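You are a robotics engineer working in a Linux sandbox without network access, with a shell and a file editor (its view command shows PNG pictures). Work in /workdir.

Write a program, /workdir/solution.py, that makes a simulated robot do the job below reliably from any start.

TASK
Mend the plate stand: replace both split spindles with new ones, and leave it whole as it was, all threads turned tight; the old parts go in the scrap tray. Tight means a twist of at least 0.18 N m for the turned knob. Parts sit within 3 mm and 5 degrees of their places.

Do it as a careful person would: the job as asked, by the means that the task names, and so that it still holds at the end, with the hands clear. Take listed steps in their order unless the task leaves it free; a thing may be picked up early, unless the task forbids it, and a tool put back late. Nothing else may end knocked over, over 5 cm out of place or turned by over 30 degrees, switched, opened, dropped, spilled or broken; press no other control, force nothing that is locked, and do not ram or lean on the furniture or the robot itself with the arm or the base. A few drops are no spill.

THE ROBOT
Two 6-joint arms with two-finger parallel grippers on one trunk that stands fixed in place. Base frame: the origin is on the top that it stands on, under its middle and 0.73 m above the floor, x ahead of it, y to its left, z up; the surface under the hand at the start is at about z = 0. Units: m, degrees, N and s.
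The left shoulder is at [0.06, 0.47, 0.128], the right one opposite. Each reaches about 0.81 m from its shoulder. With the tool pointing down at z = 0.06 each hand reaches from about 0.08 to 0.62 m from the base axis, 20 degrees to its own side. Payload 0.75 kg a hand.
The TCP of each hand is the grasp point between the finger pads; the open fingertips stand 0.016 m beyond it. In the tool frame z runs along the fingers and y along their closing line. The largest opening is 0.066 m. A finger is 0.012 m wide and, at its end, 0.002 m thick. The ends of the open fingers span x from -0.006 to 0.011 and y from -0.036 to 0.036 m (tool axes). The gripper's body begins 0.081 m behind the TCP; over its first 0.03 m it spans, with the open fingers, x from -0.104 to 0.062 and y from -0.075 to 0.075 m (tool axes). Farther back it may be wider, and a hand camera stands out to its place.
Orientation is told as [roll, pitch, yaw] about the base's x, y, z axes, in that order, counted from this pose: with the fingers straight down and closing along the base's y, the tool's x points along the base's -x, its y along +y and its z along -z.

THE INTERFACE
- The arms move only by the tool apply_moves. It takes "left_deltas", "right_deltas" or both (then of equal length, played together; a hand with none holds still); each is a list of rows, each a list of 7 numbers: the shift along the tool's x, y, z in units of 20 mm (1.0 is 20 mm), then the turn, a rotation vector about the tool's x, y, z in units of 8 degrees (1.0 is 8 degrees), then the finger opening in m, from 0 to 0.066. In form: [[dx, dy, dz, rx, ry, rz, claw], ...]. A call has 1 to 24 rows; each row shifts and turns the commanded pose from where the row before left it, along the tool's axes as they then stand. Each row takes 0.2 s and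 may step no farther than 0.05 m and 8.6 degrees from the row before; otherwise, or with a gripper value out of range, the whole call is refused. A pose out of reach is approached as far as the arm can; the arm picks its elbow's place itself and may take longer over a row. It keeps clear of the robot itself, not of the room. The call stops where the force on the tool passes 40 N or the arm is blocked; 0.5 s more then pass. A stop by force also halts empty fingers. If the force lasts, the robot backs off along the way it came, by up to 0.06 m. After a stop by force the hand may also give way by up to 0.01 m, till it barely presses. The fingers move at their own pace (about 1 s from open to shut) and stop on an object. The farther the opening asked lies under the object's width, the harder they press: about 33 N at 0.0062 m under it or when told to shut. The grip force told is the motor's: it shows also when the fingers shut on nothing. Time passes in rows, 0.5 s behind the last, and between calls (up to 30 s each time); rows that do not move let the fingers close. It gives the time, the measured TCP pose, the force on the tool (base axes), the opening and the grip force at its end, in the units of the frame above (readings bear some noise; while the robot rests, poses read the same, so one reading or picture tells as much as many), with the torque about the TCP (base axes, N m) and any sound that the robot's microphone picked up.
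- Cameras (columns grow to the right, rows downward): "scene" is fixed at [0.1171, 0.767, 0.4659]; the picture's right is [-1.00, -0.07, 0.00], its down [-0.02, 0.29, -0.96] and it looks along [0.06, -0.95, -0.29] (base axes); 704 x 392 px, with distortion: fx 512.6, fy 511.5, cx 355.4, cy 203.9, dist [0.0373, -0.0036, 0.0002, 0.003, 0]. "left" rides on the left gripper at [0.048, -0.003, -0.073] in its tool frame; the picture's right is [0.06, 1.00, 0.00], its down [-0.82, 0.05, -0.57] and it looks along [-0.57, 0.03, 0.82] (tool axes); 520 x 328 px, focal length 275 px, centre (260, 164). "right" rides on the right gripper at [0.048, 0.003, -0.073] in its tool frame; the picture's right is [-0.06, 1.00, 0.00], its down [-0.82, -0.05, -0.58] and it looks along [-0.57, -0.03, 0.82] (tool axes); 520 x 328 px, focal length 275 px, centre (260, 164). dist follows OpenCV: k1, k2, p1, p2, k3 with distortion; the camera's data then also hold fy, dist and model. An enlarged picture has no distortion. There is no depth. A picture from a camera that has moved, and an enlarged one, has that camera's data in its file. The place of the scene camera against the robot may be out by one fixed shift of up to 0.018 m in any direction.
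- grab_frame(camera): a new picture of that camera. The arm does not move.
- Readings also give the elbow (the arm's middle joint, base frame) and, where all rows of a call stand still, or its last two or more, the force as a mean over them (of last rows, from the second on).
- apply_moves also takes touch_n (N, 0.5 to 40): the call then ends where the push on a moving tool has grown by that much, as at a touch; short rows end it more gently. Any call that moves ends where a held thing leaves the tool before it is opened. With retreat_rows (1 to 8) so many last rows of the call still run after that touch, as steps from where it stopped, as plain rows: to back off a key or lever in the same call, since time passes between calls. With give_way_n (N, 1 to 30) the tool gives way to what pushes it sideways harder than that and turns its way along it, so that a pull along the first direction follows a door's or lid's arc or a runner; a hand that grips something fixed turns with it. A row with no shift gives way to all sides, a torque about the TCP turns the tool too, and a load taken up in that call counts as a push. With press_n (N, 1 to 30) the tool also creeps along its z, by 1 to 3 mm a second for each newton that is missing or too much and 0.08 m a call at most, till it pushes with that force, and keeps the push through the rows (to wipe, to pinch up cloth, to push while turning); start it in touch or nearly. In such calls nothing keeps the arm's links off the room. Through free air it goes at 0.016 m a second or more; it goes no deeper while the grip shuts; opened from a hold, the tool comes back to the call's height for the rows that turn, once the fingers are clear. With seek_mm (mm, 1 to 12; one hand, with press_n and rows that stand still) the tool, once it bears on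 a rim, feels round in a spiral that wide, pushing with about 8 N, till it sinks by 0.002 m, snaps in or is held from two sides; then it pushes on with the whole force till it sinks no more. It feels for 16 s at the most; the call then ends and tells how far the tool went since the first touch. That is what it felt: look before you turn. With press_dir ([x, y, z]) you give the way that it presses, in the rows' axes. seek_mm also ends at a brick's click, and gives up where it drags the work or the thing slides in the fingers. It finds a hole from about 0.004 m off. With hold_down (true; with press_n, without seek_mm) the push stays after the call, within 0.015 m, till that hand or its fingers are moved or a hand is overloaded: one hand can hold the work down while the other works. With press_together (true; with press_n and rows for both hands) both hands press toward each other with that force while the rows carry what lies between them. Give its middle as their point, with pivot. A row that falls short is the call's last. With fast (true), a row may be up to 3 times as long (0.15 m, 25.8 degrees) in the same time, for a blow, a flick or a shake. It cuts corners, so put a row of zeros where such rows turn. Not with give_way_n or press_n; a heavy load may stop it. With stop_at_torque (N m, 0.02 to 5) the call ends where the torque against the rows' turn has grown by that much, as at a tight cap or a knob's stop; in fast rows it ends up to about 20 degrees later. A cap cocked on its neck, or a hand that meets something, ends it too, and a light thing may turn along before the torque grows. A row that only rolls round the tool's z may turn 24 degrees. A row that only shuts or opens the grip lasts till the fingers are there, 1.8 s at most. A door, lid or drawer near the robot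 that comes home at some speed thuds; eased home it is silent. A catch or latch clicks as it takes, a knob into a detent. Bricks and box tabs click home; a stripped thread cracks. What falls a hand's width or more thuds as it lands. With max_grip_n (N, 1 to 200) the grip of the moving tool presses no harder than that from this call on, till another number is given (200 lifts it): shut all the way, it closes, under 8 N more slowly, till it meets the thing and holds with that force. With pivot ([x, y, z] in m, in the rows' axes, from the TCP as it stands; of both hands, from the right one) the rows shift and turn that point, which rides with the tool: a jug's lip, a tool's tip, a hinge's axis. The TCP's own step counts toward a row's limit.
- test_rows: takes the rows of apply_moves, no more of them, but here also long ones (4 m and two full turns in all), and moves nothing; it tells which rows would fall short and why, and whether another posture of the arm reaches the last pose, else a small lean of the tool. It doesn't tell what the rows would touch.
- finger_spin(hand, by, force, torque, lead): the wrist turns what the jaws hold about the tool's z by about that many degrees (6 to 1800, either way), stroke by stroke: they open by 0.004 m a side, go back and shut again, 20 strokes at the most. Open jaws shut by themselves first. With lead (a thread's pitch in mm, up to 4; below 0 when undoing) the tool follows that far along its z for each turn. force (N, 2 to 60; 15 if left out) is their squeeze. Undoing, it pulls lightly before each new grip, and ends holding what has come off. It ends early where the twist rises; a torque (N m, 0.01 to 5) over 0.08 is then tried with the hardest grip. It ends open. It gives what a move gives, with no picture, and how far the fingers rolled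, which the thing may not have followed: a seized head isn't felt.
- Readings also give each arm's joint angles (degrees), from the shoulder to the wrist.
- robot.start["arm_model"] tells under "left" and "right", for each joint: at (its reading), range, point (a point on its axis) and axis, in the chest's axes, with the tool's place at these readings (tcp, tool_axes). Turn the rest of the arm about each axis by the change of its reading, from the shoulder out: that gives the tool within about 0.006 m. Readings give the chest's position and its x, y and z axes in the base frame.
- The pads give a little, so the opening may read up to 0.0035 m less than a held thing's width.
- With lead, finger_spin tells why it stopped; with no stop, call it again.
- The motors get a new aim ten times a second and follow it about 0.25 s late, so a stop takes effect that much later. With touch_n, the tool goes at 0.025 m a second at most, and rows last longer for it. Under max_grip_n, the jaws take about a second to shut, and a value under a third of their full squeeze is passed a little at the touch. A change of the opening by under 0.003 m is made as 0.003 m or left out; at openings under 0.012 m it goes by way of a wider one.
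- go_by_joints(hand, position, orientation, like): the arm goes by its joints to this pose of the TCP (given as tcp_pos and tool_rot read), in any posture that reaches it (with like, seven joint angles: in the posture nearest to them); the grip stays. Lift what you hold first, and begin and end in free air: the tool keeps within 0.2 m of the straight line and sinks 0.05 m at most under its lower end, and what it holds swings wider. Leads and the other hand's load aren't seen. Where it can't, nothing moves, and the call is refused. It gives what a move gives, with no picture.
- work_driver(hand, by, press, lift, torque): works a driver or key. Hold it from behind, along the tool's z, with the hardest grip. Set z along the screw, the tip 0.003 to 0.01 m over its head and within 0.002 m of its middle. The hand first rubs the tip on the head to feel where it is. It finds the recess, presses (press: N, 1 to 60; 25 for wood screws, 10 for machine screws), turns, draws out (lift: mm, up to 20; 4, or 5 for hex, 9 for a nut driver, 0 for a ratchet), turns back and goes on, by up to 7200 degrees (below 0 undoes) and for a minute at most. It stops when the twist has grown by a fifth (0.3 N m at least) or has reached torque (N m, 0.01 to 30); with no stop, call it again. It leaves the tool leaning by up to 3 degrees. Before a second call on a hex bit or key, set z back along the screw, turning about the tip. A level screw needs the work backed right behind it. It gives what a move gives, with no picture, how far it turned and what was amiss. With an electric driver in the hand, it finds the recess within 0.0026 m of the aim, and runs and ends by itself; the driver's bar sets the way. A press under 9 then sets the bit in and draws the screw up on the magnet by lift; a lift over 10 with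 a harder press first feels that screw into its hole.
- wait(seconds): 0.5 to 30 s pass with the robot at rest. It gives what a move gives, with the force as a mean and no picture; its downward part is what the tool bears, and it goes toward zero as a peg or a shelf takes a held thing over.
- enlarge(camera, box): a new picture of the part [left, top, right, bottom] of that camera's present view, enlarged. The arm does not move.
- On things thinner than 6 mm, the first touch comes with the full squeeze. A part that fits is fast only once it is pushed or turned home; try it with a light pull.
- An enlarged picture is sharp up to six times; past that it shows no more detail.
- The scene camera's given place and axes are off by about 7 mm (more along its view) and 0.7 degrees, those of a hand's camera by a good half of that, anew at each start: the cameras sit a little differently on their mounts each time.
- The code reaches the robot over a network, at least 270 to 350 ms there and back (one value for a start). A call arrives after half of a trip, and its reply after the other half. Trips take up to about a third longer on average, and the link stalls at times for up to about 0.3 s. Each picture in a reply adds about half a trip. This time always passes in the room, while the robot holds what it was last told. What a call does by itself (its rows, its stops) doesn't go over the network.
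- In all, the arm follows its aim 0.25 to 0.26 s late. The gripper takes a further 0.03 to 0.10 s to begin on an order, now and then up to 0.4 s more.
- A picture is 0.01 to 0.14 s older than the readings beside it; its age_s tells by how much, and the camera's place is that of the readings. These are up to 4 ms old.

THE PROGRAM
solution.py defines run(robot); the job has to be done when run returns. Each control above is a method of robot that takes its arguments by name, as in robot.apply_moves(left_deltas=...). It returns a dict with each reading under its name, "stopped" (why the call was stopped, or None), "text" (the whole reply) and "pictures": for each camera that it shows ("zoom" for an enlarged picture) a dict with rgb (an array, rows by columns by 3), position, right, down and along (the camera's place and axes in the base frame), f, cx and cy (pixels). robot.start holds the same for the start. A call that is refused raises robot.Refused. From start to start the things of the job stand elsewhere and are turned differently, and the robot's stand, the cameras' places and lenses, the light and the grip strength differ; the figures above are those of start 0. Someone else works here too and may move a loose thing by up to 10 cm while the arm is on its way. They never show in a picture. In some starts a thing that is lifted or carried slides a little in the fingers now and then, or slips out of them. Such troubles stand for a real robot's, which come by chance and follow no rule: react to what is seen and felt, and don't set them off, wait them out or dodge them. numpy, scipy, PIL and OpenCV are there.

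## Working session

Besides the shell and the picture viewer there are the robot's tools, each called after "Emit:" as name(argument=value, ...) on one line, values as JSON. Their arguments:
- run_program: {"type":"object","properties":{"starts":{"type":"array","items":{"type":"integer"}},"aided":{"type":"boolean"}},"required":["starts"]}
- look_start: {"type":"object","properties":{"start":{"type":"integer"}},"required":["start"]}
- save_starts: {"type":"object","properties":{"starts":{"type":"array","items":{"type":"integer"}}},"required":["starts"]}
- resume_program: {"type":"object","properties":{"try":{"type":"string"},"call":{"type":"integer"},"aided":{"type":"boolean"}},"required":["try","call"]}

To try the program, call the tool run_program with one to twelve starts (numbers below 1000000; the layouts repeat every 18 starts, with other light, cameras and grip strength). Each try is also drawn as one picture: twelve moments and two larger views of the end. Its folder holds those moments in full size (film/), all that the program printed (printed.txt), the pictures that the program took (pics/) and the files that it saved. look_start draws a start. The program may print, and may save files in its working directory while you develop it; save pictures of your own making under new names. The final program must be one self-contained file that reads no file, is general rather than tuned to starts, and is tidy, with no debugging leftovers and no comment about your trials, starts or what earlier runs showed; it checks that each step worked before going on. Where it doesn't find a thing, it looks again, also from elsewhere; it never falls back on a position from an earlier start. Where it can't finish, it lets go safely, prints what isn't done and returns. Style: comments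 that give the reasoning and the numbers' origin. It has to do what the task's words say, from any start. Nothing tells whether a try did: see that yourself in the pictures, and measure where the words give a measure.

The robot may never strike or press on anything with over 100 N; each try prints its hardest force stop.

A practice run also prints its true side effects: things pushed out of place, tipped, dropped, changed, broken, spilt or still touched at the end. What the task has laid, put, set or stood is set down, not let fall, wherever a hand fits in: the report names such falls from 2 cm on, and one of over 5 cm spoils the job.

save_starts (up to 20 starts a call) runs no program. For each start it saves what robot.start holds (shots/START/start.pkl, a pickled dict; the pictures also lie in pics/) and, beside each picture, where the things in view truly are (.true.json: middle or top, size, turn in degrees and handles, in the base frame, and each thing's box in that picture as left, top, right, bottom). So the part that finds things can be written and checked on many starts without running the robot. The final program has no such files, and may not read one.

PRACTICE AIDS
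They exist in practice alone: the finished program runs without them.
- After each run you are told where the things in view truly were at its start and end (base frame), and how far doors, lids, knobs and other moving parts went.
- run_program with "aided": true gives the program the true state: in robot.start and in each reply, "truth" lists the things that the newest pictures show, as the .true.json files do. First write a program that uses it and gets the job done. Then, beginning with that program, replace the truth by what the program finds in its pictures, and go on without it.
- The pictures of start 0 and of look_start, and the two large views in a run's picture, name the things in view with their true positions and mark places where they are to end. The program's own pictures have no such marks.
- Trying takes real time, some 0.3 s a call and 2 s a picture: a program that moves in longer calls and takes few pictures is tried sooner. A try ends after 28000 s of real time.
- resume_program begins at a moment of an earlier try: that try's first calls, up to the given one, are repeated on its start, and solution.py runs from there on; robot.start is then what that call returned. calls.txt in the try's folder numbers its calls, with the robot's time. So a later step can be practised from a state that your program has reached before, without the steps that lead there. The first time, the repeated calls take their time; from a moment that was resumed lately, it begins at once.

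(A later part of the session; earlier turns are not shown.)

```bash
cd /workdir; ls; wc -l dev/src/*.py dev/*.py; cat dev/src/a_geometry.py dev/src/b_filter.py
```

```text
dev
pics
runs
shots
solution.py
start0
   151 dev/src/a_geometry.py
   122 dev/src/b_filter.py
   140 dev/src/c_shapes.py
   215 dev/src/d_vision.py
   284 dev/src/e_arm.py
   113 dev/src/f_world.py
   402 dev/src/g_job.py
    33 dev/aided.py
     4 dev/build.py
  1427 dev/core.py
    77 dev/dv.py
   142 dev/dv_old.py
    94 dev/ex.py
    11 dev/models.py
     9 dev/ov.py
    33 dev/sim.py
     7 dev/t1.py
    13 dev/t10.py
    18 dev/t11.py
    15 dev/t12.py
    11 dev/t13.py
    14 dev/t14.py
    12 dev/t15.py
    10 dev/t16.py
    28 dev/t2.py
    11 dev/t3.py
    41 dev/t4.py
    15 dev/t5.py
    14 dev/t6.py
    51 dev/t7.py
    15 dev/t8.py
    14 dev/t9.py
    11 dev/track.py
   138 dev/vis.py
    11 dev/viz.py
  3706 total
import itertools

import cv2
import numpy as np
from scipy.spatial.transform import Rotation

MM, DEG = 0.001, np.pi / 180
X, Y, Z = np.eye(3)


class Trouble(Exception):
    """A step did not work. It is tried again a few times, from a new look at things."""


class Slipped(Trouble):
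    """What a hand held has left its fingers."""


# ---------------------------------------------------------------- geometry
# Poses are 4 x 4 matrices. Most functions take stacks of them, so that many can be weighed at once.

def turn(axis, angle):
    """Rotation about coordinate axis 0, 1 or 2."""
    c, s = np.cos(angle), np.sin(angle)
    R = np.zeros(np.shape(angle) + (3, 3))
    i, j = (axis + 1) % 3, (axis + 2) % 3
    R[..., axis, axis] = 1
    R[..., i, i] = R[..., j, j] = c
    R[..., j, i], R[..., i, j] = s, -s
    return R


def rot(vector):
    return cv2.Rodrigues(np.array(vector, float))[0]


def rotvec(R):
    return Rotation.from_matrix(R).as_rotvec()


def pose(p=(0, 0, 0), R=np.eye(3)):
    T = np.zeros(np.broadcast_shapes(np.shape(p)[:-1], R.shape[:-2]) + (4, 4))
    T[..., :3, :3], T[..., :3, 3], T[..., 3, 3] = R, p, 1
    return T


def flat(x, y, yaw, z=0):
    return pose(np.stack(np.broadcast_arrays(x, y, z), -1), turn(2, yaw))


def inv(T):
    return np.linalg.inv(T)


def apply(T, points):
    return np.asarray(points) @ T[:3, :3].T + T[:3, 3]


def raised(T, height):
    return pose(height * Z) @ T


def unit(v):
    return v / (np.linalg.norm(v, axis=-1, keepdims=True) + 1e-12)


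def heading(v):
    return np.arctan2(v[..., 1], v[..., 0])


def angle(a, b):
    return np.arccos(np.clip((unit(a) * unit(b)).sum(-1), -1, 1))


def apart(A, B):
    """Distance and angle between two poses."""
    return np.linalg.norm(A[:3, 3] - B[:3, 3]), np.linalg.norm(rotvec(A[:3, :3].T @ B[:3, :3]))


def between(A, B, t):
    R = A[:3, :3] @ rot(t * rotvec(A[:3, :3].T @ B[:3, :3]))
    return pose((1 - t) * A[:3, 3] + t * B[:3, 3], R)


def adjoint(T):
    """Maps a small shift and turn in the frame T to one about the world's origin."""
    R = T[:3, :3]
    return np.block([[R, np.cross(T[:3, 3], R.T).T], [np.zeros((3, 3)), R]])


def spread(shift, tilt):
    """Six standard deviations from mm and degrees, each one number or three."""
    return np.r_[np.broadcast_to(shift, 3) * MM, np.broadcast_to(tilt, 3) * DEG]


DOWN = np.diag([-1., 1, -1])        # the tool's axes at roll, pitch and yaw 0


def tool_pose(p, yaw, tilt=0, roll=0):
    """The fingers point down, and by `tilt` towards the heading `yaw`."""
    return pose(p, turn(2, yaw) @ turn(1, -tilt) @ turn(0, roll) @ DOWN)


# -------------------------------------------------------------- kinematics
# Link sizes as robot.start["arm_model"] gives them. The upper arm is cranked.
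UPPER, FORE, HAND, CRANK = 0.30594, 0.3, 0.1997, 11.31 * DEG


def chain(q):
    """Elbow, wrist and the link rotations in the shoulder's frame."""
    q = np.moveaxis(np.asarray(q), -1, 0)
    A = turn(2, q[0])
    elbow = (A @ turn(1, q[1] + CRANK))[..., 2] * UPPER
    B = A @ turn(1, q[1] + q[2])
    C = B @ turn(2, q[3]) @ turn(1, q[4])
    return elbow, elbow + B[..., 2] * FORE, A, B, C @ turn(2, q[5]), C


def forward(q):
    _, wrist, _, _, D, _ = chain(q)
    return pose(wrist + D[..., 2] * HAND, D)


def inverse(T):
    """The elbow-up joint angles for a tool pose in the shoulder's frame; NaN where it is too far."""
    w = T[..., :3, 3] - T[..., :3, 2] * HAND
    d = np.linalg.norm(w, axis=-1)
    d = np.where((0.05 < d) & (d < UPPER + FORE), d, np.nan)
    swing, lean = heading(w), np.arccos(w[..., 2] / d)
    upper = lean - np.arccos((UPPER**2 + d * d - FORE**2) / (2 * UPPER * d)) - CRANK
    fore = lean + np.arccos((FORE**2 + d * d - UPPER**2) / (2 * FORE * d))
    M = turn(1, -fore) @ turn(2, -swing) @ T[..., :3, :3]
    return np.stack([swing, upper, fore - upper, heading(M[..., 2]), np.arccos(np.clip(M[..., 2, 2], -1, 1)),
                     np.arctan2(M[..., 2, 1], -M[..., 2, 0])], -1)


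def joint_axes(q):
    """Each joint's axis and a point on it."""
    elbow, wrist, A, B, D, C = chain(q)
    return (np.array([Z, A[:, 1], A[:, 1], B[:, 2], C[:, 1], D[:, 2]]),
            np.array([0 * Z, 0 * Z, elbow, wrist, wrist, wrist]))


def weight_torque(q):
    """Torque of the links' weight on each joint; rough masses do, as the give is estimated."""
    axes, points = joint_axes(q)
    hand = points[3] + chain(q)[4] @ [-0.015, 0, 0.07]
    torque = np.zeros(6)
    for last, mass, at in ((1, 0.8, points[2] / 2), (2, 0.6, (points[2] + points[3]) / 2), (5, 0.9, hand)):
        torque[:last + 1] += (axes * np.cross(at - points, -9.81 * mass * Z)).sum(1)[:last + 1]
    return torque


# -------------------------------------------------------------- estimation
# The readings are millimetres and degrees off, and the tenons need better than a millimetre.
# So one Kalman filter holds the errors of both arms and all cameras together with the poses
# of all things, and every picture refines all of them. Its z = 0 is the table top.

class Filter:
    SIZE = 160

    def __init__(self):
        self.P = np.zeros((self.SIZE, self.SIZE))
        self.frames, self.used = [], 0

    def claim(self, frame, sigma):
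        k = slice(self.used, self.used + len(sigma))
        self.used = k.stop
        self.P[k, k] = np.diag(sigma**2)
        self.frames.append(frame)
        return k

    def root(self):
        """S with S S' = P: errors are S z with z of unit spread."""
        value, vector = np.linalg.eigh(self.P)
        keep = value > 1e-14
        return vector[:, keep] * np.sqrt(value[keep])

    def correct(self, dx):
        for frame in self.frames:
            frame.correct(dx[frame.k])

    def save(self):
        return self.P.copy(), [(f.parent, f.local.copy()) for f in self.frames]

    def restore(self, saved):
        self.P = saved[0].copy()
        for frame, (parent, local) in zip(self.frames, saved[1]):
            frame.parent, frame.local = parent, local.copy()


class Frame:
    """An uncertain pose `local` in its parent frame (None is the table)."""

    def __init__(self, filter_, parent, local, sigma):
        self.filter, self.parent, self.local = filter_, parent, local
        self.k = filter_.claim(self, sigma)

    @property
    def T(self):
        return self.local if self.parent is None else self.parent.T @ self.local

    @property
    def p(self):
        return self.T[:3, 3]

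    def jacobian(self):
        """How the frame moves in the world with each of the filter's errors."""
        A = np.zeros((6, Filter.SIZE)) if self.parent is None else self.parent.jacobian()
        A[:, self.k] += adjoint(self.T)
        return A

    def correct(self, dx):
        self.local = self.local @ pose(dx[:3], rot(dx[3:]))

    def loosen(self, sigma, about=None):
        """It may have moved by so much, along and about its own axes or those of the world pose `about`."""
        A = np.eye(len(sigma)) if about is None else adjoint(inv(self.T) @ about)
        self.filter.P[self.k, self.k] += A * sigma**2 @ A.T

    def doubt(self, other, point):
        """The covariance of where a world point on this frame lies against another frame."""
        A = self.jacobian() - other.jacobian()
        J = A[:3] + np.cross(A[3:].T, point).T
        return J @ self.filter.P @ J.T

    def put(self, parent, local, sigma):
        """Forget what was known of this pose and start from a new one."""
        self.parent, self.local = parent, local
        self.filter.P[self.k, :] = self.filter.P[:, self.k] = 0
        self.loosen(sigma)

    def attach(self, parent):
        """Ride on another frame from now on, with all that is known kept."""
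        T, A = self.T, self.jacobian()
        if parent is not None:
            A = A - parent.jacobian()
        M = np.eye(Filter.SIZE)
        M[self.k] = adjoint(inv(T)) @ A
        self.filter.P = M @ self.filter.P @ M.T
        self.parent, self.local = parent, T if parent is None else inv(parent.T) @ T


class Joints(Frame):
    """An arm's chain. `local` holds each joint's zero error, and its give in rad per N m."""

    def __init__(self, filter_, shoulder):
        sigma = np.array([2, 2, 2, 2, 2, 2, 0, 0.4, 0.4, 1, 1, 0]) * DEG
        super().__init__(filter_, shoulder, np.zeros(12), sigma)
        self.q = np.zeros(6)

    def true(self, q):
        return q + self.local[:6] + self.local[6:] * weight_torque(q)

    def reading(self, q_true):
        q = q_true - self.local[:6]
        for _ in range(2):
            q = q + q_true - self.true(q)
        return q

    @property
    def T(self):
        return self.parent.T @ forward(self.true(self.q))

    def jacobian(self):
        axes, points = joint_axes(self.true(self.q))
        J = adjoint(self.parent.T) @ np.vstack([np.cross(points, axes).T, axes.T])
        A = self.parent.jacobian()
        A[:, self.k] += np.hstack([J, J * weight_torque(self.q)])
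        return A

    def correct(self, dx):
        self.local = self.local + dx
```

```bash
cd /workdir; cat dev/src/c_shapes.py dev/src/d_vision.py
```

```text
# ------------------------------------------------------------------ shapes

class Thing(Frame):
    """A rigid thing of boxes (two corners) and lathe-turned parts (x, y, profile of r and z), in mm.
    Of a `hollow` one only the outermost edges are looked for."""

    def __init__(self, filter_, name, boxes=(), lathes=(), hollow=False):
        super().__init__(filter_, None, np.eye(4), np.zeros(6))
        self.name, self.known = name, False
        self.boxes = np.array(boxes, float).reshape(-1, 2, 3) * MM
        self.lathes = [(np.array([x, y]) * MM, np.array(p, float) * MM) for x, y, p in lathes]
        hulls = [[[*(o - p[:, 0].max()), p[0, 1]], [*(o + p[:, 0].max()), p[-1, 1]]] for o, p in self.lathes]
        self.hulls = np.concatenate([self.boxes, np.reshape(hulls, (-1, 2, 3))])
        self.lo, self.hi = self.hulls[:, 0].min(0), self.hulls[:, 1].max(0)
        self.edged = np.array([[self.lo, self.hi]]) if hollow else self.boxes

    def put(self, parent, local, sigma):
        super().put(parent, local, sigma)
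        self.known = True

    @property
    def middle(self):
        return apply(self.T, (self.lo + self.hi) / 2)

    def corners(self):
        return np.array(list(itertools.product(*zip(self.lo, self.hi))))

    def outline(self, eye, step):
        """Points on the edges that face `eye`, `step` rad apart, each with its tangent, its outward
        normal and whether it borders on the background. All in the thing's own frame."""
        parts = []

        def add(points, tangents, normals, rim=True):
            parts.append(np.column_stack([points, *(np.broadcast_to(a, points.shape) for a in (tangents, normals)),
                                          np.full(len(points), rim)]))

        def along(length, distance):
            n = max(1, int(length / distance / step))
            return (np.arange(n) + 0.5) / n

        for box, a, i, j in itertools.product(self.edged, range(3), (0, 1), (0, 1)):
            u, v = (a + 1) % 3, (a + 2) % 3
            faces = (eye[u] > box[i, u]) == i, (eye[v] > box[j, v]) == j
            if any(faces):
                p, normal = box.mean(0), np.zeros(3)
                p[u], p[v], normal[u], normal[v] = box[i, u], box[j, v], 2 * i - 1, 2 * j - 1
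                length = box[1, a] - box[0, a]
                t = along(length, np.linalg.norm(p - eye)) - 0.5
                add(p + np.outer(t * length, np.eye(3)[a]), np.eye(3)[a], normal, not all(faces))
        for o, profile in self.lathes:
            rho, phi = np.hypot(*(eye[:2] - o)) + 1e-9, heading(eye[:2] - o)
            distance = np.hypot(rho, eye[2] - profile[:, 1].mean())
            runs = np.diff(profile, axis=0)
            slopes = unit(runs)
            for i, ((r, z), (dr, dz)) in enumerate(zip(profile, slopes)):
                grazing = (dz * r - dr * (z - eye[2])) / (dz * rho + 1e-12)
                if abs(grazing) < 1:                        # the two silhouette lines of this cone
                    rz = profile[i] + np.outer(along(np.hypot(*runs[i]), distance), runs[i])
                    for a in (phi + np.arccos(grazing), phi - np.arccos(grazing)):
                        out = np.array([np.cos(a), np.sin(a)])
                        add(np.column_stack([o + rz[:, :1] * out, rz[:, 1]]), [*(out * dr), dz], [*(out * dz), -dr])
                if i and r > 0 and slopes[i - 1, 0] * dz > slopes[i - 1, 1] * dr:   # a convex rim
                    a = phi + 2 * np.pi * along(2 * np.pi * r, distance * 0.8)
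                    seen = [s[1] * (rho * np.cos(a - phi) - r) > s[0] * (eye[2] - z) for s in slopes[i - 1:i + 1]]
                    a = a[seen[0] != seen[1]]
                    out, s = np.column_stack([np.cos(a), np.sin(a), 0 * a]), slopes[i - 1] + slopes[i]
                    add([*o, z] + r * out, np.cross(Z, out), out * s[1] - Z * s[0])
        parts = np.vstack(parts)
        return parts[:, :3], parts[:, 3:6], parts[:, 6:9], parts[:, 9] > 0

    def hides(self, eye, points, grow=-0.3 * MM):
        """Which of the points (own frame) the thing covers as seen from `eye`."""
        d = points - eye
        d[abs(d) < 1e-9] = 1e-9
        hidden = np.zeros(len(d), bool)

        def crosses(box, rays):
            t0, t1 = (box[0] - grow - eye) / rays, (box[1] + grow - eye) / rays
            enter, leave = np.minimum(t0, t1).max(1), np.maximum(t0, t1).min(1)
            return (enter < leave) & (enter < 1) & (leave > 0)

        for box in self.boxes:
            hidden |= crosses(box, d)
        for (o, profile), hull in zip(self.lathes, self.hulls[len(self.boxes):]):
            near = np.flatnonzero(crosses(hull, d))
            e, rays = eye[:2] - o, d[near]
            levels = np.linspace(profile[0, 1] + 2e-4, profile[-1, 1] - 2e-4, 24)
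            closest = -(rays[:, :2] @ e) / (rays[:, :2]**2).sum(1)
            t = np.clip(np.column_stack([closest, (levels - eye[2]) / rays[:, 2:]]), 0, 1)
            r = np.interp(eye[2] + t * rays[:, 2:], profile[:, 1], profile[:, 0], -1, -1)
            hidden[near] |= (np.hypot(e[0] + t * rays[:, :1], e[1] + t * rays[:, 1:2]) < r + grow).any(1)
        return hidden

    def distance(self, points, solid=False):
        """Distance of world points from the thing or, if `solid`, from the box around it; below zero inside."""
        p = apply(inv(self.T), points)[..., None, :]
        if solid:
            out = np.maximum(self.lo - p, p - self.hi)[..., 0, :]
            return np.linalg.norm(np.maximum(out, 0), axis=-1) + np.minimum(out.max(-1), 0)
        out, n = np.maximum(self.hulls[:, 0] - p, p - self.hulls[:, 1]), len(self.boxes)
        low, high = self.hulls[n:, 0, :2], self.hulls[n:, 1, :2]        # turned parts count as cylinders
        out[..., n:, 0] = np.linalg.norm(p[..., :2] - (low + high) / 2, axis=-1) - (high - low)[:, 0] / 2
        out[..., n:, 1] = -1
        return (np.linalg.norm(np.maximum(out, 0), axis=-1) + np.minimum(out.max(-1), 0)).min(-1)

    def balls(self):
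        """A row of balls (x, y, z, r) that stands for a slim thing when it is carried."""
        size = self.hi - self.lo
        r, axis = np.sort(size)[1] / 2, np.eye(3)[size.argmax()]
        steps = np.linspace(-1, 1, int(size.max() / r / 1.5) + 1) * (size.max() / 2 - r)
        return np.column_stack([(self.lo + self.hi) / 2 + np.outer(steps, axis), np.full(len(steps), r)])

    def footprint(self):
        """Points (x, y) spread over the rectangle that the thing stands on."""
        axes = [np.linspace(a, b, int((b - a) / 0.03) + 2) for a, b in zip(self.lo[:2], self.hi[:2])]
        return np.array(list(itertools.product(*axes)))


# Sizes in mm, measured from close pictures. The stand's x runs along it, y from front to back.
ROW_Y, POST_X, HOLE_X = -45, (-118, 118), (-70.5, -23.5, 23.5, 70.5)
SEAT_Z, BASE_Z, RAIL_Z, KNOB_Z, STUD_Z = 22, 36, 156, 176, 188
POST = [(0, 36), (10.5, 36), (10.5, 52), (8, 57), (10.3, 63), (8.3, 71), (10, 96), (8.3, 121), (10.3, 129), (8, 135),
        (10.5, 140), (10.5, 156), (0, 156)]
STUD = [(0, 156), (3, 156), (3, 188), (0, 188)]
DOWEL = [(0, 36), (5.5, 36), (5.5, 101), (0, 101)]
STAND = dict(
    boxes=[[(-140, -65, 12), (140, -25, 36)], [(-140, 25, 12), (140, 65, 36)], [(-126, -75, 0), (-102.5, 75, 12)],
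           [(102.5, -75, 0), (126, 75, 12)], [(-135, 33.4, 101), (135, 57, 115)]],
    lathes=[(x, ROW_Y, part) for x in POST_X for part in (POST, STUD)]
    + [(x, 45, DOWEL) for x in (-117.5, *HOLE_X, 117.5)])
RAIL = dict(boxes=[[(-135, -13, 0), (135, 13, 20)]])
KNOB = dict(lathes=[(0, 0, [(0, 0), (11, 0), (11, 4), (8.5, 8), (14.5, 14), (14.5, 26.3), (8, 33), (0, 35)])])
HALF_SPINDLE = [(0, 0), (3, 0), (4, 1.5), (4, 14), (6.5, 14), (6.5, 22), (4.8, 26), (6.2, 31), (5, 37), (6.5, 64)]
SPINDLE = dict(lathes=[(0, 0, HALF_SPINDLE + [(r, 148 - z) for r, z in HALF_SPINDLE[::-1]])])
BLOCK = dict(boxes=[[(-25, -50, 0), (25, 50, 22)]])
TRAY = dict(boxes=[[(-42.5, -96, 0), (42.5, 96, 4)], [(-42.5, -96, 0), (-38, 96, 30)], [(38, -96, 0), (42.5, 96, 30)],
                   [(-42.5, -96, 0), (42.5, -90, 30)], [(-42.5, 90, 0), (42.5, 96, 30)]], hollow=True)
LEAFLET = dict(boxes=[[(-210, -97, 0), (210, 97, 265)]])


# ------------------------------------------------------------------ vision

# A finger's outline in the tool's frame (mm; y counts from the pad), measured in the hand's own
# pictures: up the near outer edge, over the tip and down the far inner edge. Then its knuckle.
FINGER = np.array([(16.75, 19.15, -25), (8.16, 1.69, 16.61), (8.16, 0.08, 16.61), (-1.68, 0, 16.45),
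                   (-15.55, 3.82, -22)])
KNUCKLE = np.array([(31, 4, -46), (31, 80, -46)])
# Relative changes of red, green and blue become one of brightness and two of hue, so that the light
# does not matter. The woods differ little in hue, so hue counts more.
TONES = np.array([(1 / 3, 3, 0), (1 / 3, -3, 2), (1 / 3, 0, -2)], np.float32)


def finger(points, gap, side):
    return (points * MM + [0, gap / 2, 0]) * [1, side, 1]


class View:
    """One picture, with the frame of the camera that took it."""

    def __init__(self, picture, camera):
        self.camera, self.rgb, self.f = camera, picture["rgb"], picture["f"]
        self.centre = np.array([picture["cx"], picture["cy"]]) - 0.5
        self.size = np.array(self.rgb.shape[1::-1])
        if "dist" in picture:
            def matrix(fy):
                return np.array([[self.f, 0, self.centre[0]], [0, fy, self.centre[1]], [0, 0, 1]])
            self.rgb = cv2.undistort(self.rgb, matrix(picture["fy"]), np.array(picture["dist"]), None, matrix(self.f))
        self.smooth = cv2.GaussianBlur(self.rgb.astype(np.float32), (0, 0), 0.7) + 12
        self.mask = np.zeros(self.rgb.shape[:2], np.uint8)      # the hand's own fingers
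        self.balls = np.zeros((0, 4))                           # arms that may stand in the way
        self.T = camera.T

    def pixels(self, points):
        p = (np.asarray(points) - self.T[:3, 3]) @ self.T[:3, :3]
        return p[..., :2] / np.maximum(p[..., 2:], 1e-3) * self.f + self.centre

    def rays(self, pixels):
        d = (np.asarray(pixels, float) - self.centre) / self.f
        return unit(np.concatenate([d, np.ones_like(d[..., :1])], -1) @ self.T[:3, :3].T)

    def mask_fingers(self, tool, gap):
        for side in (-1, 1):
            blade = self.pixels(apply(tool, finger(FINGER, gap, side)))
            knuckle = self.pixels(apply(tool, finger(KNUCKLE, gap, side)))
            far = blade[4] + 2 * (blade[4] - blade[3])
            for shape in ([*blade[:4], far], [blade[0], *knuckle, [knuckle[1, 0], far[1]], far]):
                cv2.fillPoly(self.mask, [np.clip(shape, -3e4, 3e4).astype(np.int32)], 1)
        self.mask = cv2.dilate(self.mask, np.ones((9, 9)))

    def inside(self, u, border=3):
        return (u > border).all(-1) & (u < self.size - 1 - border).all(-1)

    def visible(self, points, things):
        u = self.pixels(points)
        free = self.inside(u)
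        free[free] = self.mask[u[free, 1].astype(int), u[free, 0].astype(int)] == 0
        eye = self.T[:3, 3]
        if len(self.balls):
            d, c = points[free] - eye, self.balls[:, :3] - eye
            t = np.clip(d @ c.T / (d * d).sum(1)[:, None], 0, 1)
            free[free] = (np.linalg.norm(t[..., None] * d[:, None] - c, axis=2) > self.balls[:, 3]).all(1)
        for thing in things:
            back = inv(thing.T)
            free[free] = ~thing.hides(apply(back, eye), apply(back, points[free]))
        return free

    def edges(self, things, others, step=5):
        """Where the things' edges should show: world points, pixels, normals and the thing's number."""
        self.T, parts = self.camera.T, []
        for number, thing in enumerate(things):
            T = thing.T
            points, tangents, normals, rim = thing.outline(apply(inv(T), self.T[:3, 3]), step / self.f)
            parts.append(np.column_stack([apply(T, points), tangents @ T[:3, :3].T, normals @ T[:3, :3].T, rim,
                                          np.full(len(rim), number)]))
        parts = np.vstack(parts)
        parts = parts[self.visible(parts[:, :3], {*things, *others})]
        return self.project(parts[:, :3], parts[:, 3:6], parts[:, 6:9]) + (parts[:, 10].astype(int),)

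    def project(self, points, tangents, normals):
        u = self.pixels(points)
        n = unit((self.pixels(points + 1e-4 * tangents) - u)[..., ::-1] * 1e4 * [1, -1])
        outward = ((self.pixels(points + 1e-4 * normals) - u) * n).sum(-1, keepdims=True) >= 0
        return points, u, np.where(outward, n, -n)

    def steps_across(self, u, n, reach):
        """The steps in tone within `reach` pixels along the normals: offsets, strengths, tone changes."""
        k, rgb = np.arange(-reach - 2, reach + 3), 0
        for aside in (-1.5, 0, 1.5):
            at = ((u + aside * n[:, ::-1] * [1, -1])[:, None] + k[:, None] * n[:, None]).astype(np.float32)
            rgb += cv2.remap(self.smooth, at[..., 0], at[..., 1], cv2.INTER_LINEAR, borderMode=cv2.BORDER_REPLICATE)
        slope, level = (rgb[:, 2:] - rgb[:, :-2]) / 2, rgb[:, 2:-2]
        changes = [s / level @ TONES for s in (slope[:, :-2], slope[:, 1:-1], slope[:, 2:])]
        a, b, c = np.linalg.norm(changes, axis=-1)
        offsets = k[2:-2] + np.clip(0.5 * (a - c) / np.minimum(a - 2 * b + c, -1e-9), -0.5, 0.5)
        return offsets, np.where((b >= a) & (b > c), b, 0), changes[1]

    def sensitivity(self, points, n):
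        """Pixels along the normal per small world shift and turn of the points."""
        R = self.T[:3, :3]
        p = (points - self.T[:3, 3]) @ R
        J = (np.column_stack([n, -(n * p[:, :2]).sum(1) / p[:, 2]]) * (self.f / p[:, 2:])) @ R.T
        return np.hstack([J, np.cross(points, J)])

    def edge_maps(self):
        """For eight directions, how much an edge that runs that way stands out near each pixel."""
        if not hasattr(self, "maps"):
            tones = np.log(self.smooth) @ TONES
            gx, gy = cv2.Sobel(tones, -1, 1, 0) / 8, cv2.Sobel(tones, -1, 0, 1) / 8
            total, maps = (gx**2 + gy**2).sum(2), []
            for a in np.arange(8) * np.pi / 8:
                share = ((gx * np.cos(a) + gy * np.sin(a))**2).sum(2) / (total + 1e-9)
                m = (share**3 * total / (total + 0.04**2)).astype(np.float32)
                m = cv2.GaussianBlur(cv2.dilate(m, np.ones((3, 3))), (0, 0), 1.5)
                m -= cv2.blur(m, (21, 21))
                m[self.mask > 0] = m[[0, -1]] = m[:, [0, -1]] = 0
                maps.append(m)
            self.maps = np.array(maps)
        return self.maps

    def support(self, u, n):
        """Sum of the edge maps over the last axis of pixels and normals."""
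        way = np.round(np.arctan2(n[..., 1], n[..., 0]) * 8 / np.pi).astype(int) % 8
        u = np.clip(np.round(u), 0, self.size - 1).astype(int)
        return self.edge_maps()[way, u[..., 1], u[..., 0]].sum(-1)


def match(offsets, strength, H, z, sigma):
    """Softly pair edge points with the steps in the picture and solve for the whitened errors `z`."""
    dz = np.zeros_like(z)
    for _ in range(5):
        fit = strength * np.exp(-0.5 * ((offsets - (H @ dz)[:, None]) / sigma)**2)
        total = fit.sum(1)
        target, weight = (fit * offsets).sum(1) / (total + 1e-9), total / (total + 0.15)
        # Neighbouring points on an edge err alike, so each counts as half a measurement.
        weighted = H.T * weight * 0.5 / sigma**2
        information = weighted @ H + np.eye(len(z))
        dz = np.linalg.solve(information, weighted @ target - z)
    return dz, information, weight


def calibrate_camera(view, tool, gap):
    """Find how a hand's camera sits on its mount from the outline of the dark fingers."""
    filter_ = tool.filter
    S = filter_.root()
    z = np.zeros(S.shape[1])
    for reach, sigma in ((36, 16), (24, 9), (14, 5), (8, 2.5), (4, 1.2), (3, 0.7), (3, 0.6)):
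        view.T, parts = view.camera.T, []
        for side, (i, count, start, end) in itertools.product((-1, 1), ((0, 20, .3, .97), (2, 5, .2, .8), (3, 24, .03, .95))):
            a, b = apply(tool.T, finger(FINGER[i:i + 2], gap, side))
            outward = tool.T[:3, :3] @ ([1, side, 0] if i == 0 else [0, -side, 0])
            parts.append(view.project(a + np.outer(np.linspace(start, end, count), b - a), b - a, outward))
        points, u, n = map(np.vstack, zip(*parts))
        points, u, n = (a[view.inside(u)] for a in (points, u, n))
        offsets, strength, slope = view.steps_across(u, n, reach)
        strength = np.where(slope[..., 0] > 0, strength, 0)**2
        H = view.sensitivity(points, n) @ (tool.jacobian() - view.camera.jacobian()) @ S
        dz, information, weight = match(offsets, strength / (strength + 0.1**2), H, z, sigma)
        z += dz
        filter_.correct(S @ dz)
    filter_.P = S @ np.linalg.solve(information, S.T)
    return weight.mean()


def align(view, things, others, S, rng):
    """Where the filter is too unsure to pair edges one by one: draw likely errors, keep those under
    which the edges lie best on the picture's, and draw again around them."""
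    points, u, n, owner = view.edges(things, others, step=7)
    if len(u) < 8:
        return np.zeros(S.shape[1])
    H, camera = np.zeros((len(u), 2, S.shape[1])), view.camera.jacobian()
    for number, thing in enumerate(things):
        mine, A = owner == number, (thing.jacobian() - camera) @ S
        for axis in (0, 1):
            H[mine, axis] = view.sensitivity(points[mine], np.tile(np.eye(2)[axis], (mine.sum(), 1))) @ A
    U, size, V = np.linalg.svd(H.reshape(2 * len(u), -1) / np.sqrt(len(u)), full_matrices=False)
    keep = size > 0.8                                   # the errors that move the edges by about a pixel
    if size[0] < 2:
        return np.zeros(S.shape[1])
    modes = (U * size)[:, keep].T * np.sqrt(len(u))
    best, reach = np.zeros((1, keep.sum())), np.full(keep.sum(), 1.3)
    for count in (6000, 2400, 1600, 1000, 600):
        draws = best[rng.integers(len(best), size=count)] + rng.normal(size=(count, keep.sum())) * reach
        draws = np.vstack([best, draws])
        score = np.concatenate([view.support(u + (d @ modes).reshape(len(d), -1, 2), n)
                                for d in np.array_split(draws, 8)]) / len(u) - 0.002 * (draws**2).sum(1)
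        best = draws[np.argsort(-score)[:count // 100]]
        reach = np.minimum(reach * 0.75, count / 1000 / size[keep])
    return V[keep].T @ best[0]


def fit_edges(view, things, others, rng):
    """Refine the filter until the things' edges lie on the picture's. Returns, for each thing, how
    many of its edge points should show and the share of them that was found."""
    filter_ = view.camera.filter
    S = filter_.root()
    z = align(view, things, others, S, rng)
    filter_.correct(S @ z)
    for sigma in (3.5, 2.2, 1.4, 0.9, 0.9):
        points, u, n, owner = view.edges(things, others)
        if len(u) < 8:
            return {thing: (0, 0) for thing in things}
        offsets, strength, _ = view.steps_across(u, n, int(2.2 * sigma + 2))
        J, camera = view.sensitivity(points, n), view.camera.jacobian()
        H = np.zeros((len(u), len(z)))
        for number, thing in enumerate(things):
            H[owner == number] = J[owner == number] @ ((thing.jacobian() - camera) @ S)
        dz, information, weight = match(offsets, strength**2 / (strength**2 + 0.025**2), H, z, sigma)
        z += dz
        filter_.correct(S @ dz)
    filter_.P = S @ np.linalg.solve(information, S.T)
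    view.T, view.surprise = view.camera.T, np.linalg.norm(z)
    return {thing: ((owner == k).sum(), weight[owner == k].sum() / max(1, (owner == k).sum()))
            for k, thing in enumerate(things)}
```

```bash
cd /workdir; cat dev/src/e_arm.py
```

```text
# ------------------------------------------------------------------- an arm

OPEN = 0.066
# Balls (x, y, z, r in mm, tool frame) that cover a finger, y from its pad, and the gripper's body.
FINGER_BALLS = np.array([(1, 2, 13, 3.5), (6, 2, 13, 3.5), (-2, 4, 3, 5.5), (7, 4, 3, 5.5), (-5, 7, -9, 7.5), (8, 7, -9, 7.5),
                         (-7, 11, -23, 10), (9, 11, -23, 10), (-8, 14, -42, 16), (14, 14, -42, 16), (6, 12, -62, 26)])
BODY_BALLS = np.array([(x, y, -104, 24) for x in (-82, -50, -18, 12, 40) for y in (-52, -17, 17, 52)]
                      + [(48, 0, -80, 14), (-70, 0, -140, 35), (0, 0, -150, 48), (0, 0, -200, 45)])


def camera_pose(picture):
    axes = np.column_stack([picture["right"], picture["down"], picture["along"]])
    return pose(picture["position"], Rotation.from_matrix(axes).as_matrix())


class Lag:
    """How far each joint rests from its command: an offset, a sag with the links' weight, and friction
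    against the way it last moved. Learnt as the arm moves, from values seen on small test steps."""
    SCATTER = np.array([0.09, 0.11, 0.13, 0.1, 0.15, 0.14]) * DEG      # the joints stick and slip by this much

    def __init__(self):
        self.mean = np.array([(0, 0, 0.28), (0, -0.14, 0.5), (0, -0.17, 0.48), (0, 0, 0.15), (0, 0, 0.2), (0, 0, 0.3)]) * DEG
        self.P = np.tile(np.diag([0.5, 0.1, 0.12])**2, (6, 1, 1)) * DEG**2

    @staticmethod
    def terms(q, way):
        return np.column_stack([np.ones(6), weight_torque(q), way])

    def __call__(self, q, way):
        return (self.terms(q, way) * self.mean).sum(1)

    def learn(self, q, way, lag, travel):
        """Returns the offsets found: by so much the command is not where it was believed to be."""
        self.P[:, 0, 0] += (0.01 * travel)**2 + (0.02 * DEG)**2
        h = self.terms(q, way)
        Ph = np.einsum("jab,jb->ja", self.P, h)
        gain = Ph / ((h * Ph).sum(1) + self.SCATTER**2)[:, None] * abs(way)[:, None]
        self.mean += gain * (lag - self(q, way))[:, None]
        self.P -= gain[:, :, None] * Ph[:, None, :]
        offsets, self.mean[:, 0] = self.mean[:, 0].copy(), 0
        return offsets

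    def forget_offsets(self):
        self.P[:, 0, 0] += (0.5 * DEG)**2


class Arm:
    """Moves one hand to true poses. It plans in the joints, where friction and sag can be undone."""

    def __init__(self, world, name):
        self.world, self.robot, self.name = world, world.robot, name
        side = 1 if name == "left" else -1
        self.shoulder = pose((0.06, 0.47 * side, 0.128))
        # Joint ranges with a margin. The first joint meets the trunk at 78 degrees inwards, and an
        # upper arm that leans far back may touch the room behind the shoulder.
        swing = (-76.5, 65) if side > 0 else (-65, 76.5)
        self.limits = np.array([swing, (-40, 67), (18, 165), (-170, 170), (12, 123), (-170, 170)]).T * DEG
        self.base = Frame(world.filter, None, self.shoulder, spread(4, 1))
        self.joints = Joints(world.filter, self.base)
        self.tool = Frame(world.filter, self.joints, np.eye(4), np.zeros(6))    # what the model misses here
        self.lag = Lag()
        self.held, self.grip = None, OPEN
        self.read(self.robot.start)
        mount = inv(self.reading) @ camera_pose(self.robot.start["pictures"][name])
        self.camera = Frame(world.filter, self.tool, mount, spread((3, 3, 5), 0.3))
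        self.anchor()

    @property
    def T(self):
        return self.tool.T

    @property
    def q_true(self):
        return self.joints.true(self.q)

    def read(self, reply):
        def value(key):
            return np.array(reply[f"{self.name}_{key}"])
        R = Rotation.from_euler("xyz", value("tool_rot"), degrees=True).as_matrix() @ DOWN
        self.reading = pose(value("tcp_pos"), R)
        self.gap, self.squeeze = float(value("finger_gap")), float(value("grip_force"))
        self.force, self.torque = value("ft_force"), value("ft_torque")
        self.q = inverse(inv(self.shoulder) @ self.reading)
        # What the arm's model misses (0.7 mm, 0.3 degrees) changes as the joints move, over some 15 degrees.
        kept = np.exp(-np.linalg.norm(self.q - self.joints.q) / (15 * DEG))
        P, k = self.world.filter.P, self.tool.k
        P[k, :] *= kept
        P[:, k] *= kept
        self.tool.local = between(np.eye(4), self.tool.local, kept)
        self.tool.loosen(spread(0.7, 0.3) * np.sqrt(1 - kept**2))
        self.joints.q = self.q

    def solve(self, T):
        """The true joint angles for a true tool pose."""
        return inverse(inv(self.base.T) @ T @ inv(self.tool.local))

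    def slack(self, q):
        """How far true joint angles keep from their limits; below zero out of reach."""
        read = q - self.joints.local[:6]
        return np.nan_to_num(np.minimum(read - self.limits[0], self.limits[1] - read).min(-1), nan=-1)

    def balls(self, q, gap, load=()):
        """World balls (..., n, 4) that cover the arm at true joint angles `q`, with `load` in its hand."""
        fingers = [(FINGER_BALLS * MM + [0, gap / 2, 0, 0]) * [1, side, 1, 1] for side in (-1, 1)]
        hand = np.vstack([*fingers, BODY_BALLS * MM, np.reshape(load, (-1, 4))])
        elbow, wrist, _, _, D, _ = chain(q)
        points = wrist[..., None, :] + (hand[:, :3] + HAND * Z) @ np.swapaxes(D, -1, -2)
        links = [elbow * t for t in (0.6, 0.8, 1)] + [elbow + (wrist - elbow) * t for t in (0.2, 0.4, 0.6, 0.8)]
        points = apply(self.base.T, np.concatenate([points, np.stack(links, -2)], -2))
        radii = np.r_[hand[:, 3], [0.045] * len(links)]
        return np.concatenate([points, np.broadcast_to(radii[:, None], points.shape[:-1] + (1,))], -1)

    def load(self, thing=None, grasp=None):
        """The balls of a thing held with `grasp` (its pose in the tool's frame); by default of what is held."""
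        if thing is None:
            if self.held is None:
                return ()
            thing, grasp = self.held, self.held.local
        balls = thing.balls()
        return np.column_stack([apply(grasp, balls[:, :3]), balls[:, 3]])

    def send(self, rows, **options):
        """Returns whether all rows ran."""
        for i in range(0, len(rows), 24):
            reply = self.robot.apply_moves(**{f"{self.name}_deltas": rows[i:i + 24]}, **options)
            ran = not reply["stopped"] and "short" not in reply["text"]
            self.world.read(reply)
            if not ran:
                self.anchor()
            self.world.check_grips()
            if not ran:
                return False
        return True

    def row(self, before):
        step = inv(before) @ forward(self.command)
        return np.r_[step[:3, 3] / 0.02, rotvec(step[:3, :3]) / (8 * DEG), self.grip].tolist()

    def play(self, path, touching=False, **options):
        """Send joint readings to pass through, one a row, each with the lag added that it will meet.
        While `touching` something, the joints' lag tells of the push and is not learnt from.
        Returns whether all rows ran."""
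        start, rows, way = self.q, [], np.zeros(6)
        for q in path:
            moves = abs(q - self.aim) > 0.03 * DEG
            way, self.aim = np.where(moves, np.sign(q - self.aim), way), np.where(moves, q, self.aim)
            before = forward(self.command)
            self.command = self.aim + self.lag(self.aim, way)
            rows.append(self.row(before))
        self.resting = False
        if not self.send(rows, **options):
            return False
        if not touching:
            self.command = self.command - self.lag.learn(self.q, way, self.command - self.q, np.linalg.norm(self.q - start))
            self.aim = self.q
        return True

    def anchor(self):
        """At the start and after a stop, the command is only known from the readings."""
        self.aim, self.command, self.resting = self.q, self.q + self.lag(self.q, np.zeros(6)), True
        self.lag.forget_offsets()

    def rows(self, corners, step):
        """Joint readings along straight joint-space legs, close enough for one row each."""
        path = []
        for a, b in zip(corners, corners[1:]):
            fine = [forward(q) for q in np.linspace(a, b, 9)]
            size = np.max([apart(A, B) for A, B in zip(fine, fine[1:])], 0) * 8
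            path += list(np.linspace(a, b, int(max(size[0] / step, size[1] / (5.5 * DEG))) + 2)[1:])
        return [self.joints.reading(q) for q in path]

    def line(self, T, step=0.02, **options):
        """Move the tool straight to a true pose."""
        start = self.T
        distance, turned = apart(start, T)
        count = int(max(distance / step, turned / (5.5 * DEG))) + 1
        path = self.solve(np.array([between(start, T, t) for t in np.arange(1, count + 1) / count]))
        if self.slack(path).min() < -1.5 * DEG:
            raise Trouble(f"the {self.name} hand cannot reach that far")
        return self.play([self.joints.reading(q) for q in path], **options)

    def settle(self, T, tolerance=0.6 * MM, points=((0, 0, 0),), tries=8):
        """Creep up on a true pose until the `points` (tool frame) are within the tolerance; height counts
        half. Each joint that moves scatters anew, so only those are moved that are worth it."""
        for attempt in range(tries + 1):
            A, at = self.joints.jacobian()[:, self.joints.k][:, :6], apply(self.T, points)
            weight = np.array([1, 1, 0.5]) / np.sqrt(len(at))
            J = np.vstack([(A[:3] + np.cross(A[3:].T, p).T) * weight[:, None] for p in at] + [0.04 * A[3:]])
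            miss = np.r_[((apply(T, points) - at) * weight).ravel(), 0.04 * rotvec(T[:3, :3] @ self.T[:3, :3].T)]
            if np.linalg.norm(miss) < tolerance or attempt == tries:
                return np.linalg.norm(miss)
            options = []
            for used in map(np.array, itertools.islice(itertools.product((False, True), repeat=6), 1, None)):
                step = np.zeros(6)
                step[used] = np.linalg.lstsq(J[:, used], miss, rcond=None)[0]
                options.append((((miss - J @ step)**2).sum() + 0.5 * ((J * Lag.SCATTER * used)**2).sum(), step))
            self.play([self.q + min(options, key=lambda o: o[0])[1]])

    def rest(self, grip=None):
        """Put the command in the middle of the joints' friction; at its edge the arm creeps by up to
        0.5 mm a second. Then open or shut the fingers, if asked."""
        if self.resting and grip in (None, self.grip):
            return
        before, self.aim = forward(self.command), self.q
        self.command = self.q + self.lag(self.q, np.zeros(6))
        rows = [self.row(before)]
        if grip is not None:
            self.grip = grip
            rows.append(self.row(forward(self.command)))
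        self.send(rows)
        self.resting = True

    def roll(self, by, **options):
        """Turn the last joint alone; rows that only roll may take 24 degrees."""
        count = int(abs(by) / (23 * DEG)) + 1
        self.command = self.command + [0, 0, 0, 0, 0, by]
        ran = self.send([[0, 0, 0, 0, 0, by / count / (8 * DEG), self.grip]] * count, **options)
        self.aim = self.q
        return ran

    def room(self, T, gap, load=(), ignore=()):
        """For true tool poses, the room in m around the fingers, and around the rest of the arm; for that
        also 8 mm count for each degree that the joints keep from their limits. Below zero a pose is barred."""
        q, n = self.solve(T).reshape(-1, 6), 2 * len(FINGER_BALLS)
        room = np.repeat(self.slack(q)[:, None] * 8 * MM / DEG, 2, 1)
        able = np.flatnonzero(room[:, 1] > 0)
        for some in np.array_split(able, len(able) // 400 + 1) if len(able) else ():
            each = self.world.clearance(self, q[some], gap, load, ignore)
            room[some] = np.column_stack([each[:, :n].min(1), np.minimum(room[some, 1], each[:, n:].min(1))])
        return room.reshape(T.shape[:-2] + (2,))

    def travel(self, T, margin=0.025):
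        """Go round everything that is known to a true pose."""
        for _ in range(3):
            goal = self.solve(T)
            if self.slack(goal) < -1.5 * DEG:
                raise Trouble(f"the {self.name} hand cannot reach that place")
            if self.play(self.rows(self.route(goal, margin), 0.03 if self.held else 0.038)):
                return
        raise Trouble(f"the {self.name} arm is held up on its way")

    def route(self, goal, margin):
        """Corners of a free path in the joints: two random trees grow together, then shortcuts are taken."""
        start, rng, load, gap = self.q_true, self.world.rng, self.load(), max(self.gap, self.grip)
        weights = np.array([0.5, 0.5, 0.4, 0.2, 0.25, 0.12])          # about m of travel per rad
        ends = np.array([start, goal])
        room = self.world.clearance(self, ends, gap, load).min(1)

        def free(a, b):
            q = np.linspace(a, b, int(np.linalg.norm((a - b) * weights) / 0.012) + 2)
            # Close to its two ends a path need be no freer than they are.
            away = np.linalg.norm((q[:, None] - ends) * weights, axis=2)
            need = np.minimum(margin, (room - 0.002 + 0.15 * away).min(1))
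            return (self.world.clearance(self, q, gap, load).min(1) >= need).all()

        path, trees = [start, goal], ([[start]], [[goal]])
        for attempt in itertools.count():
            if attempt == 0 and free(start, goal):
                return path
            if attempt > 600:
                raise Trouble(f"no free way for the {self.name} arm")
            mine, other = trees[attempt % 2], trees[1 - attempt % 2]
            branch = mine[rng.integers(len(mine))]
            q = branch[-1] + rng.normal(size=6) * rng.uniform(0.02, 0.1) / weights + [0, -0.1, -0.05, 0, 0, 0]
            q = np.clip(q, *(self.limits + self.joints.local[:6]))
            if free(branch[-1], q):
                mine.append(branch + [q])
                nearest = min(other, key=lambda b: np.linalg.norm((b[-1] - q) * weights))
                if free(q, nearest[-1]):
                    path = (mine[-1] + nearest[::-1])[::-1 if attempt % 2 else 1]
                    break
        for _ in range(40):
            s = np.sort(rng.uniform(0, len(path) - 1, 2))
            i, j = s.astype(int)
            a, b = (path[k] + (t - k) * (path[k + 1] - path[k]) for k, t in zip((i, j), s))
            if i < j and free(a, b):
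                path = path[:i + 1] + [a, b] + path[j + 1:]
        corners = [start]
        while len(path) > 1:
            path = path[next((k for k in range(len(path) - 1, 1, -1) if free(path[0], path[k])), 1):]
            corners.append(path[0])
        return corners
```

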